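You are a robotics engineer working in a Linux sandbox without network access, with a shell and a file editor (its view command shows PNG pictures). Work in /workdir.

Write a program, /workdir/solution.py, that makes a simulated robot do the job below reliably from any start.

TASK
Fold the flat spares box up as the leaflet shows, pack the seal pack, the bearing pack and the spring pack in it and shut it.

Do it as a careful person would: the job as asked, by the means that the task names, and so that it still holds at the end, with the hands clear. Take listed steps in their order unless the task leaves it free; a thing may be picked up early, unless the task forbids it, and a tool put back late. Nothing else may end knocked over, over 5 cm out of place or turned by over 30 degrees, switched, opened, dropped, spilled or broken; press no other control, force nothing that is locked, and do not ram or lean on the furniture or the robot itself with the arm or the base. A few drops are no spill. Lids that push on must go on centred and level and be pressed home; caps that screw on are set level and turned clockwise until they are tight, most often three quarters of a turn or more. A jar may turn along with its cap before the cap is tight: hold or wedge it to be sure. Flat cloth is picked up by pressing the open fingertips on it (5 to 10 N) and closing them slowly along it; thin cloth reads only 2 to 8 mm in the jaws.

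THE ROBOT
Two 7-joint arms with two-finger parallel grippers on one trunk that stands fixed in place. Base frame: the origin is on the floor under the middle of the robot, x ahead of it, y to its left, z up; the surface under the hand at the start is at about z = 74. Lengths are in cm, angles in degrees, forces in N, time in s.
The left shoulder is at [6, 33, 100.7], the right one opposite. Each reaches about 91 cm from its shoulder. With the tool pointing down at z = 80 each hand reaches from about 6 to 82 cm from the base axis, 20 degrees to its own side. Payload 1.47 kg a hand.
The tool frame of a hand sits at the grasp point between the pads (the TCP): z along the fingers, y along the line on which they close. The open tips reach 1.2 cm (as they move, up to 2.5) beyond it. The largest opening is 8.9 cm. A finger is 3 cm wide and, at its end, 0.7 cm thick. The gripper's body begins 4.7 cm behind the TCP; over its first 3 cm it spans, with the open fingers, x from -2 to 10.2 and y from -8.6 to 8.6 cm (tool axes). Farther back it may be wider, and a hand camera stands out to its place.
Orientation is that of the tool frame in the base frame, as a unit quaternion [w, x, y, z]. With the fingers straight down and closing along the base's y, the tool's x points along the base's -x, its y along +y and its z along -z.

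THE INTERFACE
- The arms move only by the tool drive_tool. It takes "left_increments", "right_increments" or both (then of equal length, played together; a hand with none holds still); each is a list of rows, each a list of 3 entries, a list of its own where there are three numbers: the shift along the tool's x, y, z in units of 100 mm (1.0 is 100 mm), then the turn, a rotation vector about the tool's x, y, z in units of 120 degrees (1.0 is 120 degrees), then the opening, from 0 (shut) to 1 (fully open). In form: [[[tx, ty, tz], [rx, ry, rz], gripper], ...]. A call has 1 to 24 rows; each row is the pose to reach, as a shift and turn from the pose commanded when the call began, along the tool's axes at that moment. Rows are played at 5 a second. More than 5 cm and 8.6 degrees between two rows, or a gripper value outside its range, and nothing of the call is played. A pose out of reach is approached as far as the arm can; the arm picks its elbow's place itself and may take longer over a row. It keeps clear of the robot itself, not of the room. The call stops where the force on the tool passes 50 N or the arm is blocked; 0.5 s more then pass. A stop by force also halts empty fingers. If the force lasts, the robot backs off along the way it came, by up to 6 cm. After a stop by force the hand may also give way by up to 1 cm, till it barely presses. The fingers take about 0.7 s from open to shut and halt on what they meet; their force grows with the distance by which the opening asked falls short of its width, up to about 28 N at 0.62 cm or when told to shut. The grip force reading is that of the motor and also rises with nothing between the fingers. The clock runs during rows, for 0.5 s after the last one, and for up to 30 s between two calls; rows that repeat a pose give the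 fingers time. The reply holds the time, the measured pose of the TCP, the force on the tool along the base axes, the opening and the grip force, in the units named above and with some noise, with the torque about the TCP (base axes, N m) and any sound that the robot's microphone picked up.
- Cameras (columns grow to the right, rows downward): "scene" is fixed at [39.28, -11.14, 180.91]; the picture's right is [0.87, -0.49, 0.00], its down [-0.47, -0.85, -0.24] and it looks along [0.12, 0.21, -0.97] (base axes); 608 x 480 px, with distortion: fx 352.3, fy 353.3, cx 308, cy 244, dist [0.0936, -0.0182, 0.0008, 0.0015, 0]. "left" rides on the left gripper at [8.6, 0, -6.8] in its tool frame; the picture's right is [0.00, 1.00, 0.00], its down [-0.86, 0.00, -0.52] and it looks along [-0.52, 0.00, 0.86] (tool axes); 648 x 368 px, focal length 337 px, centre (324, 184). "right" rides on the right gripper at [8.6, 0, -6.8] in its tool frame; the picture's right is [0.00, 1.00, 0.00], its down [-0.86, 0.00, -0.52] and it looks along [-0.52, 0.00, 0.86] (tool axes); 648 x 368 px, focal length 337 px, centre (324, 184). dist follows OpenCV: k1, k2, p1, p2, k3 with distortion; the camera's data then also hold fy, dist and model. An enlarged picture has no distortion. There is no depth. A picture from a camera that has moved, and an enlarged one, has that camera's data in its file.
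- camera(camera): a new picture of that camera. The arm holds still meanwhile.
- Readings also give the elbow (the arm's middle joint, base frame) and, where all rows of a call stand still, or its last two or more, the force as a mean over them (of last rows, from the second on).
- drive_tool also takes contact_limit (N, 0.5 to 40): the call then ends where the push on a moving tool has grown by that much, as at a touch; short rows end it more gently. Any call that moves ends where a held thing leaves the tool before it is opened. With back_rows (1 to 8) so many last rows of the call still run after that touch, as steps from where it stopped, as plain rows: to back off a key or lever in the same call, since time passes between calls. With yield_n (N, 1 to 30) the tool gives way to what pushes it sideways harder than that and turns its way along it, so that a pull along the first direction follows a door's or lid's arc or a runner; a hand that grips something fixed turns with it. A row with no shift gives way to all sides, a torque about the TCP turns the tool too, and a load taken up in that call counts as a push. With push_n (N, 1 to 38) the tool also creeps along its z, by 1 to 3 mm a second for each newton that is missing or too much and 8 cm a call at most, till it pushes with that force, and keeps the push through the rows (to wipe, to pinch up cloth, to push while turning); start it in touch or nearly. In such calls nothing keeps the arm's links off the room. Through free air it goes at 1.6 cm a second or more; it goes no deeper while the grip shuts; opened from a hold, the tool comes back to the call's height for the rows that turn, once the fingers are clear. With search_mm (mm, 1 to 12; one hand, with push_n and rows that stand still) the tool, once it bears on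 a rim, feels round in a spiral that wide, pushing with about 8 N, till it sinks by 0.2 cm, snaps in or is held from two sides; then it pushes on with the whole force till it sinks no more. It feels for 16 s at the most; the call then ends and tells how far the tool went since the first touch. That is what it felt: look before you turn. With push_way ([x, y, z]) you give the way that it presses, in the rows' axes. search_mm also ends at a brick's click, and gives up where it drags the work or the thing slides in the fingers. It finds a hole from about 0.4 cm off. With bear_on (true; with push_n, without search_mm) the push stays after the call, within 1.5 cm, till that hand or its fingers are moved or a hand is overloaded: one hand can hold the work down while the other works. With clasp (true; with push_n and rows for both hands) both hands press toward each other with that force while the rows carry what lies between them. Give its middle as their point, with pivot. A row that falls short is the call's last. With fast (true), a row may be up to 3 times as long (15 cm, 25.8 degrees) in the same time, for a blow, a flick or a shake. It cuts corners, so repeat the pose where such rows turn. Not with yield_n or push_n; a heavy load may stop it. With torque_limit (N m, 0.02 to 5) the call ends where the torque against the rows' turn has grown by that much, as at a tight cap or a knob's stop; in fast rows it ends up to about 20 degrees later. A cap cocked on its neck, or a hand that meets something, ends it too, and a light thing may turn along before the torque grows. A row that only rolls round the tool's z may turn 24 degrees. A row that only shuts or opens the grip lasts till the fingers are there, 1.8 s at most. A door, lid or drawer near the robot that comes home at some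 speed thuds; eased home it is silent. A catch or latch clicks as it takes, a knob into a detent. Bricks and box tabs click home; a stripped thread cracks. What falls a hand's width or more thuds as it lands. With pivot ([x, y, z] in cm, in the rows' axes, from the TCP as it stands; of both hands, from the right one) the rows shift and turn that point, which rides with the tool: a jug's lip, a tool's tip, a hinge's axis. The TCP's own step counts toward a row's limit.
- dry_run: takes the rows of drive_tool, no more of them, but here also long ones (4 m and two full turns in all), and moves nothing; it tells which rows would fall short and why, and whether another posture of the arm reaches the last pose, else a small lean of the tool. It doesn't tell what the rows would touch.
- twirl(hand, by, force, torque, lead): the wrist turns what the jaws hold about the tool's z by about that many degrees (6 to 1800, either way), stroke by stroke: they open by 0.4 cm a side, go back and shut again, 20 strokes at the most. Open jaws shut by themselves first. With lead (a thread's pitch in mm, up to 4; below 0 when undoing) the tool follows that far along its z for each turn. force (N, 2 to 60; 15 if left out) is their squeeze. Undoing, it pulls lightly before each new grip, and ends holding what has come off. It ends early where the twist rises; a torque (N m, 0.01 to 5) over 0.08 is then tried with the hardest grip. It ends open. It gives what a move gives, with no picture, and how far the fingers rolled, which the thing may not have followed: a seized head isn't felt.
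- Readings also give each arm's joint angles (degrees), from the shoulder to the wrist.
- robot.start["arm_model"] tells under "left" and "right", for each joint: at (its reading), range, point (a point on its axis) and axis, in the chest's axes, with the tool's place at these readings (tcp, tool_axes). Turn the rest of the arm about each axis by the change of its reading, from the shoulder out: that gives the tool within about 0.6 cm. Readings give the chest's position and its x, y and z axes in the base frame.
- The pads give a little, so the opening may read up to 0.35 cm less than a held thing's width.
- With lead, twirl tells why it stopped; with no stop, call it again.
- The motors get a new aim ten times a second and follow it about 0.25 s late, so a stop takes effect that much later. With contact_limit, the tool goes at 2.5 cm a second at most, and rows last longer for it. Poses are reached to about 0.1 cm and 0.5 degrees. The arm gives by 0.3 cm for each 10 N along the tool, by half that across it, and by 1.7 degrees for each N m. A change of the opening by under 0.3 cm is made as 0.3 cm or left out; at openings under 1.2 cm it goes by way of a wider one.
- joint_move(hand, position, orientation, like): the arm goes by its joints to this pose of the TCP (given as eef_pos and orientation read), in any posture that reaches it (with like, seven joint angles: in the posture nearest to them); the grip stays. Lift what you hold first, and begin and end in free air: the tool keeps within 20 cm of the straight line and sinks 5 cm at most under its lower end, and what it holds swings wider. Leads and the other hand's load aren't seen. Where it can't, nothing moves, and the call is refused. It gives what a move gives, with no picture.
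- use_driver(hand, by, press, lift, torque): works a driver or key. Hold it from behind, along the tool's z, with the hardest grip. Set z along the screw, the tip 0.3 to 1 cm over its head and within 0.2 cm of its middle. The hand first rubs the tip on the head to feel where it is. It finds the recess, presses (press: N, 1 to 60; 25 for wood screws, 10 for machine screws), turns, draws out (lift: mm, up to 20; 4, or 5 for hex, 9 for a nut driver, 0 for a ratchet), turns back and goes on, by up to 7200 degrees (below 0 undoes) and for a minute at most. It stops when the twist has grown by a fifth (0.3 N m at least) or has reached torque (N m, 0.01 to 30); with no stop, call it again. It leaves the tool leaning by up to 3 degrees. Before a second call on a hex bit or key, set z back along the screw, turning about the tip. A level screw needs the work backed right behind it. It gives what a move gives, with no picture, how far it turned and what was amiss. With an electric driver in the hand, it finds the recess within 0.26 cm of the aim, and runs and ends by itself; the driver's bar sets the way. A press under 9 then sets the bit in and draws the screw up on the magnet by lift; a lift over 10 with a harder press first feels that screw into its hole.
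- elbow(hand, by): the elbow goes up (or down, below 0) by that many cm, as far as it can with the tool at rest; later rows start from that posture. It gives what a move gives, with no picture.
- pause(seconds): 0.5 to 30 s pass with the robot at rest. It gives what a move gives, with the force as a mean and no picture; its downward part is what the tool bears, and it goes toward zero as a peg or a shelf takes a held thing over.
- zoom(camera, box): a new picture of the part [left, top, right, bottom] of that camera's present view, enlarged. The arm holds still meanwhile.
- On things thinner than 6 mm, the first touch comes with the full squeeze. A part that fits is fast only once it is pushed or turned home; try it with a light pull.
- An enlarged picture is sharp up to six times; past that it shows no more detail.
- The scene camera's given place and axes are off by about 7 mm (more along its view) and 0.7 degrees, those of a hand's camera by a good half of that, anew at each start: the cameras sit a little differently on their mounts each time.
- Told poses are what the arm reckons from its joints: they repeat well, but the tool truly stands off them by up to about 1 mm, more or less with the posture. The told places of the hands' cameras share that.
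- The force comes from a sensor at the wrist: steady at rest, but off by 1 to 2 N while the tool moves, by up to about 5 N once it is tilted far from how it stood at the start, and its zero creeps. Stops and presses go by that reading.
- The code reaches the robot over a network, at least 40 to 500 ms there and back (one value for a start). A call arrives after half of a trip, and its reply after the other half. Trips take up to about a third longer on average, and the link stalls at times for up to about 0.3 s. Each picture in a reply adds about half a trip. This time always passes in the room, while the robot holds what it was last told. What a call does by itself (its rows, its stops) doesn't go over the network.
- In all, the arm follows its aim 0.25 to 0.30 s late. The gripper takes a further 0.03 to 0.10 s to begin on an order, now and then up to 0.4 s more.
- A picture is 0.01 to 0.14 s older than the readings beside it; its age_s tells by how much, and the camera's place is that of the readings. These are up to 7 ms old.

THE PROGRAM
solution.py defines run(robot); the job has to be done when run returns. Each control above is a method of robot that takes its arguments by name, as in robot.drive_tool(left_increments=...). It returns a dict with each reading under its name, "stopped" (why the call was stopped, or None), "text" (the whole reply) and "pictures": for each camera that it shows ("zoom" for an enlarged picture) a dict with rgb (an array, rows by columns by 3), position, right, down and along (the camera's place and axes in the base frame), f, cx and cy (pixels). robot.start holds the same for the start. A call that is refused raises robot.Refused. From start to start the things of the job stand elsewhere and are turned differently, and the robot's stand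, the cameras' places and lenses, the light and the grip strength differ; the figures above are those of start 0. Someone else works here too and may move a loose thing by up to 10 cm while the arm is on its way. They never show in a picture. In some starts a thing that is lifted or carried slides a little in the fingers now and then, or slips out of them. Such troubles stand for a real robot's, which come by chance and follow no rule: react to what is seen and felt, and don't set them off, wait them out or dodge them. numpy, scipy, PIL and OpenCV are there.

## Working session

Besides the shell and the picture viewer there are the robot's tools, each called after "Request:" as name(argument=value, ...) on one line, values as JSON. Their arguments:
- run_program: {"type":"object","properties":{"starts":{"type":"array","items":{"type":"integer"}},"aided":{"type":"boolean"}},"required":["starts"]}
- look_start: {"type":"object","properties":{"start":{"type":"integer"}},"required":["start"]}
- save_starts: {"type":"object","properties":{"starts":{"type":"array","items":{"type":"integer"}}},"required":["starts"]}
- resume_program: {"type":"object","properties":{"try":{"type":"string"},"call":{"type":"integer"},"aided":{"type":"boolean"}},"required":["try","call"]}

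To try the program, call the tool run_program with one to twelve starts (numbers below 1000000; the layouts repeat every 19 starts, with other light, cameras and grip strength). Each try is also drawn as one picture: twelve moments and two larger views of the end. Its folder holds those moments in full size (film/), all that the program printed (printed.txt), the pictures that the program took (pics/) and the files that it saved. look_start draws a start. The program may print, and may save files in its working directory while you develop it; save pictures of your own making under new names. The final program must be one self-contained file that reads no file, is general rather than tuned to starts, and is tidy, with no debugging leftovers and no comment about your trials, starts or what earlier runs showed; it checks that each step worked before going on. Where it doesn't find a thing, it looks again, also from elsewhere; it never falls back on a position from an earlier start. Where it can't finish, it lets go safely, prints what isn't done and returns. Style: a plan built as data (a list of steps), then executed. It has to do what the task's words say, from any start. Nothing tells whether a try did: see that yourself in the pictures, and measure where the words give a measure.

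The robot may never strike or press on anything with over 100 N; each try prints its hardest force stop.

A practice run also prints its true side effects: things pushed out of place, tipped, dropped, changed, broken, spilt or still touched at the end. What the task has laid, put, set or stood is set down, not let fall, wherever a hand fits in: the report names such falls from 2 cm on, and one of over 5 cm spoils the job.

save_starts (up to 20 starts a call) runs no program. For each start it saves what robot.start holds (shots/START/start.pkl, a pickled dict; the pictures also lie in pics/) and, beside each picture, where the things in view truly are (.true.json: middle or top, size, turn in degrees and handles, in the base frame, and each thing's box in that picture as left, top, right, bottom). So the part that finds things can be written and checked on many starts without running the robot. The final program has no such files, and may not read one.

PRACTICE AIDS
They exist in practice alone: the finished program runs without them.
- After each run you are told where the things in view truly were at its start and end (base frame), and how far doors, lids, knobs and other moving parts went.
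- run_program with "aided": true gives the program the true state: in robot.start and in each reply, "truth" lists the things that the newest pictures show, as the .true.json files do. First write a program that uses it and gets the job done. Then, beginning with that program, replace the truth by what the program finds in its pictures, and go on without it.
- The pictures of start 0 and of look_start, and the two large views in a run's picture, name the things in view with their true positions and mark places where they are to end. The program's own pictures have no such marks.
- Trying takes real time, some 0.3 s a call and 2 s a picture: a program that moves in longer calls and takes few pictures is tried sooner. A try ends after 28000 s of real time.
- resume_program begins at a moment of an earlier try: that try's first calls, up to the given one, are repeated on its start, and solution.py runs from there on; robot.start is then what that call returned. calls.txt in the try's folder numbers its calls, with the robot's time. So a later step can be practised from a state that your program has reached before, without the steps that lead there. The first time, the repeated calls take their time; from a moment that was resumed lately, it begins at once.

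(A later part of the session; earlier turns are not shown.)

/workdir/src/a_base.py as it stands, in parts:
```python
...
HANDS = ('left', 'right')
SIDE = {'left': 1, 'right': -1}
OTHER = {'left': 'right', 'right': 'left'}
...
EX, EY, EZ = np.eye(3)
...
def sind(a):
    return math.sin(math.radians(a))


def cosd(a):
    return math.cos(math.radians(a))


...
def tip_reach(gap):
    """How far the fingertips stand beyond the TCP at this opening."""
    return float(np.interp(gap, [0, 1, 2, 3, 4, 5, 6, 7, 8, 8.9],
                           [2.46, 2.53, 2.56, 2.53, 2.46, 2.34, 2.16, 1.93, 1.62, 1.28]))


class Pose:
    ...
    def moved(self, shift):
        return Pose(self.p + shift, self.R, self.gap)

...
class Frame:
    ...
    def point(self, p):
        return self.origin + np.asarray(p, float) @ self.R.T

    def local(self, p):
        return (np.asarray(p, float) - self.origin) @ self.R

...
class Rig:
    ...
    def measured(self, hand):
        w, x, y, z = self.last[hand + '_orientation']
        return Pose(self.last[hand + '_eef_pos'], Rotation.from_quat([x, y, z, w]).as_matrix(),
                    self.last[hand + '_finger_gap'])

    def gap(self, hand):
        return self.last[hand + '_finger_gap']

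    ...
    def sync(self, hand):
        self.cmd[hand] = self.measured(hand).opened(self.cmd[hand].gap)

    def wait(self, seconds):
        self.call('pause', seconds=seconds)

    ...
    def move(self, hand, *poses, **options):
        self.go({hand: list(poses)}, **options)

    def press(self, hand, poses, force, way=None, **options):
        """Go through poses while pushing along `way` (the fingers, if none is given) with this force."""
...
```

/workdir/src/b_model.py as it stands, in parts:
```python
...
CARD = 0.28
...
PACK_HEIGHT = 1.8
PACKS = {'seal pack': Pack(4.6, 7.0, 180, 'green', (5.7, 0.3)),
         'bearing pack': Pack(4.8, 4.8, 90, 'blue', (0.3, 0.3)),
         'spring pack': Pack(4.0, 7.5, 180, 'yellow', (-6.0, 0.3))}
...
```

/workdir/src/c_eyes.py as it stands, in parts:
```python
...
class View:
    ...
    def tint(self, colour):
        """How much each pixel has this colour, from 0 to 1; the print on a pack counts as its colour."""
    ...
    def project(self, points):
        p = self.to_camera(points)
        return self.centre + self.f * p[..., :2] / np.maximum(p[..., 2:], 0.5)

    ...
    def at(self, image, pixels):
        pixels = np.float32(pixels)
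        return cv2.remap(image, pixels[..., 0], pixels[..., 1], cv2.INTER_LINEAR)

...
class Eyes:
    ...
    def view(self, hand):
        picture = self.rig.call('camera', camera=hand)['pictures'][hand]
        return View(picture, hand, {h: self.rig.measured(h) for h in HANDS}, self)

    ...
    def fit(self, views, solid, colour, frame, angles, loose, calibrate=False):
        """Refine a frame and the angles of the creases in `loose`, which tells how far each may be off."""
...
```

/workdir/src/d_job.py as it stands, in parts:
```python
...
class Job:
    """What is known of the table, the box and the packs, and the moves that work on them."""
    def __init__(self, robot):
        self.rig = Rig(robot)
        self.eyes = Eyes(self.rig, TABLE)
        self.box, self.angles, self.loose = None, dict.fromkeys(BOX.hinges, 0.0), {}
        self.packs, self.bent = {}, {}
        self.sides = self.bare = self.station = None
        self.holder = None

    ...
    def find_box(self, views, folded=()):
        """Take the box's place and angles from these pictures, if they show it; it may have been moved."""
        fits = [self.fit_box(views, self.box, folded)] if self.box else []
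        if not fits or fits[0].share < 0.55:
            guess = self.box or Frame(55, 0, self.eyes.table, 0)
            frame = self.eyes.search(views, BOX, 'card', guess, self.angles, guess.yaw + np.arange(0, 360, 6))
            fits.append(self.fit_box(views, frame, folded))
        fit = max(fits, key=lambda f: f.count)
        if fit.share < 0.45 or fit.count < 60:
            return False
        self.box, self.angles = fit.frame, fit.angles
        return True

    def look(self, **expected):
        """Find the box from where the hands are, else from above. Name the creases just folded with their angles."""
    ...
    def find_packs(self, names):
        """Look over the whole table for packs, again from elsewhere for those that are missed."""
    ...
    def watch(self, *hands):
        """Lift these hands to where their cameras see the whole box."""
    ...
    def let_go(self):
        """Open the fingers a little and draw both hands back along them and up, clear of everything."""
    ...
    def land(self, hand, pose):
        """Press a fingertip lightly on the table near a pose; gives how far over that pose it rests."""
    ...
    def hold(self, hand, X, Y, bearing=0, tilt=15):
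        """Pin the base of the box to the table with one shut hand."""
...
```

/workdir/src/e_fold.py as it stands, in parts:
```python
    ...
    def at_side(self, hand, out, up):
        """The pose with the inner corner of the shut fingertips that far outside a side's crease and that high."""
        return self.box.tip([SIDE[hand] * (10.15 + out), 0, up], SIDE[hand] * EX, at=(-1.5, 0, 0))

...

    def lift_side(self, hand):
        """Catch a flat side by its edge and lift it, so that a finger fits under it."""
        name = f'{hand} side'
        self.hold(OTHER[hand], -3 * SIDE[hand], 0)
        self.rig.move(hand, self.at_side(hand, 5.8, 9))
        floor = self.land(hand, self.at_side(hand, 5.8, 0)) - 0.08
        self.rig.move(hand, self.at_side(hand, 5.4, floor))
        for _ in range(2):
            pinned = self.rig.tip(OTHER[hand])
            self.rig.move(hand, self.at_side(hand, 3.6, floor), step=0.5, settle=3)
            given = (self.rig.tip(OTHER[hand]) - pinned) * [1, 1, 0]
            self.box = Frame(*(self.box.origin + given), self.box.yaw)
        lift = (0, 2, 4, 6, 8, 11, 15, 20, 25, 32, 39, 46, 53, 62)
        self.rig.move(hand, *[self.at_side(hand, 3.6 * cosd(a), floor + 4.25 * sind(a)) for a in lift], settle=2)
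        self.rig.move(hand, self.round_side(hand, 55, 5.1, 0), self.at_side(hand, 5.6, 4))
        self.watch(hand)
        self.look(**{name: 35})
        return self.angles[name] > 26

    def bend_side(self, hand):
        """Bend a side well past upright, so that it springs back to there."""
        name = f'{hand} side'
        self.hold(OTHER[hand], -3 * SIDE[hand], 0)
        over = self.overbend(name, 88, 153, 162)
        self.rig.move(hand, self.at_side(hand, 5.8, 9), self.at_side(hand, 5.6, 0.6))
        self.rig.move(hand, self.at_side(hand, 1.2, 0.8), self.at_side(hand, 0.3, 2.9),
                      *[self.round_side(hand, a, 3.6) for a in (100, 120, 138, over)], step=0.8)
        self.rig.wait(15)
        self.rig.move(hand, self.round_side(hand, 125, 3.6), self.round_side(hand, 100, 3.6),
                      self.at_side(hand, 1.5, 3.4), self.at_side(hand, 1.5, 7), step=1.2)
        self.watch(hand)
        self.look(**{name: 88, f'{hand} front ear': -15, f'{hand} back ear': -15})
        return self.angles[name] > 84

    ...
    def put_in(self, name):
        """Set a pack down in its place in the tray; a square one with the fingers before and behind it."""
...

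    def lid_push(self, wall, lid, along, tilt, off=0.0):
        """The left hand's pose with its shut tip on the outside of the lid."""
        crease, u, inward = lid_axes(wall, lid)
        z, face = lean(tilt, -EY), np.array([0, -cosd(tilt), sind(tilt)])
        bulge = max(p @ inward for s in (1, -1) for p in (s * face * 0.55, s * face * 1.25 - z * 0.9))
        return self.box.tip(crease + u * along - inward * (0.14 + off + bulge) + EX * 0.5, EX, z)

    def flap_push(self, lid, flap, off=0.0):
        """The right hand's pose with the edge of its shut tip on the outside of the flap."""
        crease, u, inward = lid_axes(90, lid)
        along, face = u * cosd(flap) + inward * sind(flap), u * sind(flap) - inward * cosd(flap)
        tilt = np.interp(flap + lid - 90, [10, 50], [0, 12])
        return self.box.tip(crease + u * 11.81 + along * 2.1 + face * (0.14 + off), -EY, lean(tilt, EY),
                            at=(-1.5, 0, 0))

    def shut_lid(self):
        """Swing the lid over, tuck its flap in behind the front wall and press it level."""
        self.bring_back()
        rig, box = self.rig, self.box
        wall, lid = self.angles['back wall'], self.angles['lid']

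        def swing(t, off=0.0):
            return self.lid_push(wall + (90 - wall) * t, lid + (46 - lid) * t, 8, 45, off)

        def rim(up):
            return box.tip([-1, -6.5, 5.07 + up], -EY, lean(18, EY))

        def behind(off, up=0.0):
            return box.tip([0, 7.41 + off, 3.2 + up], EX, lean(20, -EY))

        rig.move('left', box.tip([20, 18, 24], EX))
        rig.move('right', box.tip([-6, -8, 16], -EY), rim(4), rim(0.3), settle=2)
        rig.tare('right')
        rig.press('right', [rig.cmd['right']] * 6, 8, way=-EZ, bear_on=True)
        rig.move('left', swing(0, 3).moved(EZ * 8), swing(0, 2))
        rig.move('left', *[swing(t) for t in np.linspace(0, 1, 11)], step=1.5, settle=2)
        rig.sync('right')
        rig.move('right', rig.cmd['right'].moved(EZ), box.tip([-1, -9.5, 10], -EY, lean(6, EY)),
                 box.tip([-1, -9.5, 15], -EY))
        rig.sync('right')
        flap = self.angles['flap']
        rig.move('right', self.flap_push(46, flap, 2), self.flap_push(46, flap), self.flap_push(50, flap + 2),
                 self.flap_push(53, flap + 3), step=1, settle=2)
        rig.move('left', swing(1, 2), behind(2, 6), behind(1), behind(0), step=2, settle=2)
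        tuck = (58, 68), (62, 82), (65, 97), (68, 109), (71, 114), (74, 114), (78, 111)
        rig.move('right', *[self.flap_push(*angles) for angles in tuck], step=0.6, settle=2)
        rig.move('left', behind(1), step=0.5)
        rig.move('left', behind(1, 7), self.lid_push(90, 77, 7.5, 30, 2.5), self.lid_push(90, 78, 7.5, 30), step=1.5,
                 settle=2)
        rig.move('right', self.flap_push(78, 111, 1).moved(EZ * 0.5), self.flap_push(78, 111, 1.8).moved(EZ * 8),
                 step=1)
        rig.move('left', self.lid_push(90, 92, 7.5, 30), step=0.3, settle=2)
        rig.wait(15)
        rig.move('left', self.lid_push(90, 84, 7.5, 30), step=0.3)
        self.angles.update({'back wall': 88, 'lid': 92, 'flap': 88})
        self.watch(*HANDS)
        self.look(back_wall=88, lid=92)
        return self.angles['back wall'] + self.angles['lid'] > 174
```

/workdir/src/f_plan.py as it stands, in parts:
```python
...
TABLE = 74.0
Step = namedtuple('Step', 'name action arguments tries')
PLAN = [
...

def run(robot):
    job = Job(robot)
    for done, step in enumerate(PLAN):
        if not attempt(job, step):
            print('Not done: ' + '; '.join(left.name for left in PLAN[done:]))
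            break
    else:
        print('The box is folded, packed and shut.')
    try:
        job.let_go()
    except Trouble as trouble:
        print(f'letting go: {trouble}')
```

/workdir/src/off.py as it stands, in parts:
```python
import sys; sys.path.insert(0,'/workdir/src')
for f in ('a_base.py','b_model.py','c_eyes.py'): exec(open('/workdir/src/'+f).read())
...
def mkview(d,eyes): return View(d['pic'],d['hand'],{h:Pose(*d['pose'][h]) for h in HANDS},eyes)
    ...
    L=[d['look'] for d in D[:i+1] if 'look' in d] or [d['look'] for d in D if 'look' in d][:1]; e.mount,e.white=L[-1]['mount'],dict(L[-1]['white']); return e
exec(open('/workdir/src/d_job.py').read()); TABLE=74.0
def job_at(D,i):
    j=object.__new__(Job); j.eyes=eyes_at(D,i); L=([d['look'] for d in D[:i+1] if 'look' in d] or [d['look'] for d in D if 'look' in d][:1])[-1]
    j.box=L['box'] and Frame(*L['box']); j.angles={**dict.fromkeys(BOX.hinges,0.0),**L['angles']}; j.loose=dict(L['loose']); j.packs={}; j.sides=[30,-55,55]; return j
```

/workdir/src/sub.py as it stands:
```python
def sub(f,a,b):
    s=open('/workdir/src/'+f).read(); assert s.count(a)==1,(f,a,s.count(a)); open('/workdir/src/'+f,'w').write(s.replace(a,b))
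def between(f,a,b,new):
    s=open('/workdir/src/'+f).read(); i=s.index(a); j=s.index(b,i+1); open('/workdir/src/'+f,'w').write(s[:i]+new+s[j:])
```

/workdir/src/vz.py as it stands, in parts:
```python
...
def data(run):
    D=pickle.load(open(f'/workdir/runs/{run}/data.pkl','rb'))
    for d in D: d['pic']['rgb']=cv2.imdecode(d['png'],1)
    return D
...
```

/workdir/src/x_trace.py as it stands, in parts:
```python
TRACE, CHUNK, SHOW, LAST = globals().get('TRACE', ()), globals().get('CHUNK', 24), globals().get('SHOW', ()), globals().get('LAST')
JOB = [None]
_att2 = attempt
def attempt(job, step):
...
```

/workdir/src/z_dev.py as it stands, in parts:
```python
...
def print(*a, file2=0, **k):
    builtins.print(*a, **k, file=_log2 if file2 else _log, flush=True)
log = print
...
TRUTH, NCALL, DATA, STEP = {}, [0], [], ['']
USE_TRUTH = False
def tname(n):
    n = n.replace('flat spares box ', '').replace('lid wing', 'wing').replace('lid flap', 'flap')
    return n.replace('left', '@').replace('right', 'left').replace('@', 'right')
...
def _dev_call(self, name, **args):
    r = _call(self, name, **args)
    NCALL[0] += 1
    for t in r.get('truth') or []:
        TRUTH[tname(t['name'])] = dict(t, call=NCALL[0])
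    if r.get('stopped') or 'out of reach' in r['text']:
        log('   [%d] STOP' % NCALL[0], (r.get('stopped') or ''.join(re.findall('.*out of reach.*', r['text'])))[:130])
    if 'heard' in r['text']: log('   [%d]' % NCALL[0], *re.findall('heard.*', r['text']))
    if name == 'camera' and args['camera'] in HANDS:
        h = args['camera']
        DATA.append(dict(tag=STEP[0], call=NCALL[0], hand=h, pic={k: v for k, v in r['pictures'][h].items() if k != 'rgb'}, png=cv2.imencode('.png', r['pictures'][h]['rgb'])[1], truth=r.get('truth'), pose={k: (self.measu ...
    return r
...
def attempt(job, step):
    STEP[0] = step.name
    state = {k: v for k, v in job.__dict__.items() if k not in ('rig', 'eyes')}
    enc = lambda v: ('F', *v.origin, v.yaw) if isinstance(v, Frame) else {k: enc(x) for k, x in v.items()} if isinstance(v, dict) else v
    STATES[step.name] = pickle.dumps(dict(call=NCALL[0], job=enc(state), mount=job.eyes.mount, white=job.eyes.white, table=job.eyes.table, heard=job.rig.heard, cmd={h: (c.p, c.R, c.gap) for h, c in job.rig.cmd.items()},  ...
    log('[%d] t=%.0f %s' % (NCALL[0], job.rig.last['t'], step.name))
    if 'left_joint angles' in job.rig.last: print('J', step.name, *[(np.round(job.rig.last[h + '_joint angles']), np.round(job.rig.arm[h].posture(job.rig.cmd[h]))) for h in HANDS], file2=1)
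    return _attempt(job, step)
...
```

```bash
cd /workdir/src; cat > /tmp/e.py <<'E'
import sys; sys.path.insert(0,'/workdir/src')
from sub import *
between('e_fold.py', "    def lift_side(self, hand):", "    def bend_side", '''    def lift_side(self, hand):
        """Press on the edge of a flat side and rub it upward, so that a finger fits under it."""
        name = f'{hand} side'
        self.hold(OTHER[hand], -3 * SIDE[hand], 0)

        def ray(a):
            return self.box.R @ [SIDE[hand] * cosd(a), 0, sind(a)]

        self.rig.move(hand, self.at_side(hand, 5.8, 9))
        floor = self.land(hand, self.at_side(hand, 5.8, 0)) - 0.08
        self.rig.move(hand, self.at_side(hand, 5.4, floor), self.at_side(hand, 4.0, floor), step=0.5, settle=2)
        self.rig.sync(hand)
        for force, way, angles in ((10, 0, (0, 0, 0, 0, 0, 1, 2, 4, 6, 8, 11, 15)), (8, 22, (15, 20, 25, 30, 35)),
                                   (6, 42, (35, 42, 49, 56, 62))):
            arc = [self.rig.cmd[hand].moved(4.75 * (ray(a) - ray(angles[0]))) for a in angles]
            self.rig.press(hand, arc, force, way=-ray(way))
            if self.rig.force(hand) @ ray(way) < 2:
                break
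        self.rig.move(hand, self.rig.cmd[hand].moved(ray(20) * 2), self.at_side(hand, 6, 5), step=1)
        self.rig.sync(hand)
        self.watch(hand)
        self.look(**{name: 35})
        return self.angles[name] > 26

''')
sub('d_job.py', "        self.box, self.angles = fit.frame, fit.angles\n", "        self.box, self.angles, self.views = fit.frame, fit.angles, views\n")
sub('d_job.py', "        self.packs, self.bent = {}, {}\n", "        self.packs, self.bent, self.views = {}, {}, []\n")
sub('e_fold.py', "    def lid_push(self", '''    def on_show(self):
        """The packs whose colours showed at their places in the tray when the box was last looked at."""
        def shows(pack, view):
            spots = [[(pack.slot[0] + x, pack.slot[1] + y, CARD + PACK_HEIGHT) for x in (-1, 0, 1)] for y in (-1, 0, 1)]
            return view.at(view.tint(pack.colour), view.project(self.box.point(spots))).mean() > 0.5

        return [name for name, pack in PACKS.items() if any(shows(pack, view) for view in self.views)]

    def count_packs(self):
        """See that all the packs lie in the tray, and pack again one that does not."""
        missing = [name for name in PACKS if name not in self.on_show()]
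        if missing:
            self.find_packs(missing[:1])
            self.put_in(missing[0])
        return len(self.on_show()) == len(PACKS)

    def lid_push(self''')
sub('e_fold.py', "np.linspace(0, 1, 11)], step=1.5, settle=2)", "np.linspace(0, 1, 11)], step=1.5, settle=2, contact_limit=14)")
between('e_fold.py', "        rig.move('left', behind(1, 7), self.lid_push", "\n\n\n# ---" if 0 else "        return self.angles['back wall'] + self.angles['lid'] > 174", '''        rig.move('left', behind(1, 7), self.lid_push(90, 77, 7.5, 30, 2.5), step=1.5, settle=1)
        rig.move('left', self.lid_push(90, 78, 7.5, 30), step=0.6, settle=2, contact_limit=10)
        rig.move('right', self.flap_push(78, 111, 1).moved(EZ * 0.5), self.flap_push(78, 111, 1.8).moved(EZ * 8),
                 step=1)
        rig.move('left', self.lid_push(90, 92, 7.5, 30), step=0.3, settle=2, contact_limit=14)
        rig.wait(15)
        rig.move('left', self.lid_push(90, 84, 7.5, 30), step=0.3)
        self.watch(*HANDS)
        self.look(back_wall=88, lid=92)
''')
sub('e_fold.py', "        return self.angles['back wall'] + self.angles['lid'] > 174", "        return self.angles['back wall'] + self.angles['lid'] > 174 and not self.on_show()")
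sub('e_fold.py', """        wall, lid = self.angles['back wall'], self.angles['lid']

        def swing""", """        wall, lid = self.angles['back wall'], self.angles['lid']
        self.loose = {}

        def swing""")
between('f_plan.py', "Step = namedtuple", "def run(", '''Step = namedtuple('Step', 'name action arguments tries creases', defaults=((), 3, ()))
FRONT, BACK = ('front wall', 'wall top', 'inner wall'), ('back wall', 'lid')
PLAN = [
    Step('find the box and the packs', Job.survey, tries=2),
    Step('set the packs aside', Job.clear_packs, tries=5),
    Step('turn the flat box lid toward the robot', Job.bring_box),
    Step('see that no pack is in the way', Job.clear_packs, tries=5),
    Step('check the cameras on the flat box', Job.calibrate),
    Step('lift the right side', Job.lift_side, ('right',), 5, ('right side',)),
    Step('fold the right side up', Job.bend_side, ('right',), 3, ('right side',)),
    Step('lift the left side', Job.lift_side, ('left',), 5, ('left side',)),
    Step('fold the left side up', Job.bend_side, ('left',), 3, ('left side',)),
    Step('fold the left front ear in', Job.fold_ear, ('left', 'front')),
    Step('fold the left back ear in', Job.fold_ear, ('left', 'back')),
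    Step('stand the left side upright', Job.square_side, ('left',)),
    Step('fold the right front ear in', Job.fold_ear, ('right', 'front')),
    Step('fold the right back ear in', Job.fold_ear, ('right', 'back')),
    Step('stand the right side upright', Job.square_side, ('right',)),
    Step('fold the front wall up', Job.raise_front, (), 4, FRONT),
    Step('roll the inner wall over the ears', Job.roll_front, (), 4, FRONT),
    Step('press its tabs into the slots', Job.lock_tabs),
    Step('fold the back wall and the lid up', Job.raise_back, (), 3, BACK),
    Step('fold the wings up', Job.roll_wings, (), 3, ('left wing', 'right wing')),
    Step('fold the left wing in', Job.pinch_wing, ('left',), 4),
    Step('fold the right wing in', Job.pinch_wing, ('right',), 4),
    Step('fold the flap in', Job.fold_flap, (), 3, ('flap',)),
    *[Step(f'pack the {name}', Job.put_in, (name,), 5) for name in PACKS],
    Step('count the packs in the tray', Job.count_packs, tries=4),
    Step('shut the lid', Job.shut_lid, (), 4, BACK),
]


def attempt(job, step):
    """Try a step till it has worked, looking afresh after any trouble."""
    for _ in range(step.tries):
        try:
            if step.action(job, *step.arguments):
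                return True
            print(f'{step.name}: it did not work')
        except Trouble as trouble:
            print(f'{step.name}: {trouble}')
            try:
                job.let_go()
                if job.box:
                    job.watch(*HANDS)
                    job.look(**{name: job.angles[name] for name in step.creases})
            except Trouble as more:
                print(f'{step.name}: {more}')
    return False


''')
sub('z_dev.py', "    if 'heard' in r['text']: log(", """    if JOB[0] and JOB[0].box and 'left_eef_pos' in r and name != 'camera':
        b = JOB[0].box
        print(NCALL[0], name[:5], *['%s%s%s g%.1f/%.0f F%s' % (h[0], '*' if h + '_increments' in args or args.get('hand') == h else ' ', b.local(self.measured(h).p + self.measured(h).R[:, 2] * tip_reach(self.gap(h))).round(2), self.gap(h), r[h + '_grasp_force'], (self.force(h) @ b.R).round(0)) for h in HANDS], *[k for k in ('push_n', 'contact_limit') if k in args], *([np.int32(r[h + '_joint angles']) for h in HANDS] if r.get('stopped') or 'out of reach' in r['text'] else []), file2=1)
    if 'heard' in r['text']: log(""")
sub('z_dev.py', "USE_TRUTH = False\n", "USE_TRUTH = False\nJOB = [None]\n")
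sub('z_dev.py', "    STEP[0] = step.name\n", "    STEP[0] = step.name; JOB[0] = job\n")
sub('z_dev.py', "if k not in ('rig', 'eyes')}", "if k not in ('rig', 'eyes', 'views')}")
sub('x_trace.py', "JOB = [None]\n", "")
E
python3 /tmp/e.py; ./mk; cat > t1.py <<'E'
from off import *
import os
exec(open('/workdir/src/d_job.py').read()+open('/workdir/src/e_fold.py').read())
for run in ('073_start25','072_start25','069_start34'):
    D=data(run)
    for i,d in enumerate(D):
        if 'look' in d and ('shut' in d['tag'] or 'pack the' in d['tag']):
            j=job_at(D,i); V=[mkview(x,j.eyes) for x in D[i-1:i+1]]; j.loose={k:6 for k in d['look']['folded']}
            if d['look']['folded']: j.angles['flap']=54
            ok=j.find_box(V,d['look']['folded']); print(run,d['tag'],ok,j.on_show(),round(j.angles['back wall']),round(j.angles['lid']))
E
./py t1.py
```

```text
Traceback (most recent call last):
  File "/workdir/src/t1.py", line 10, in <module>
    ok=j.find_box(V,d['look']['folded']); print(run,d['tag'],ok,j.on_show(),round(j.angles['back wall']),round(j.angles['lid']))
                                                                ^^^^^^^^^
AttributeError: 'Job' object has no attribute 'on_show'
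```

```bash
cd /workdir/src; sed -i "s|^exec(open('/workdir/src/d_job.py').read()); TABLE=74.0|exec(open('/workdir/src/d_job.py').read()+open('/workdir/src/e_fold.py').read()); TABLE=74.0|" off.py; sed -i '3d' t1.py; ./py t1.py
```

```text
073_start25 shut the lid True ['seal pack', 'bearing pack', 'spring pack'] 43 16
073_start25 shut the lid True [] 87 93
072_start25 shut the lid True ['seal pack', 'bearing pack', 'spring pack'] 43 16
072_start25 shut the lid True ['seal pack', 'bearing pack', 'spring pack'] 52 43
069_start34 pack the seal pack True [] 43 17
069_start34 pack the seal pack True ['seal pack'] 44 16
069_start34 pack the bearing pack True ['seal pack', 'bearing pack'] 43 17
069_start34 pack the spring pack True ['seal pack', 'bearing pack', 'spring pack'] 44 16
069_start34 shut the lid True [] 87 92
```

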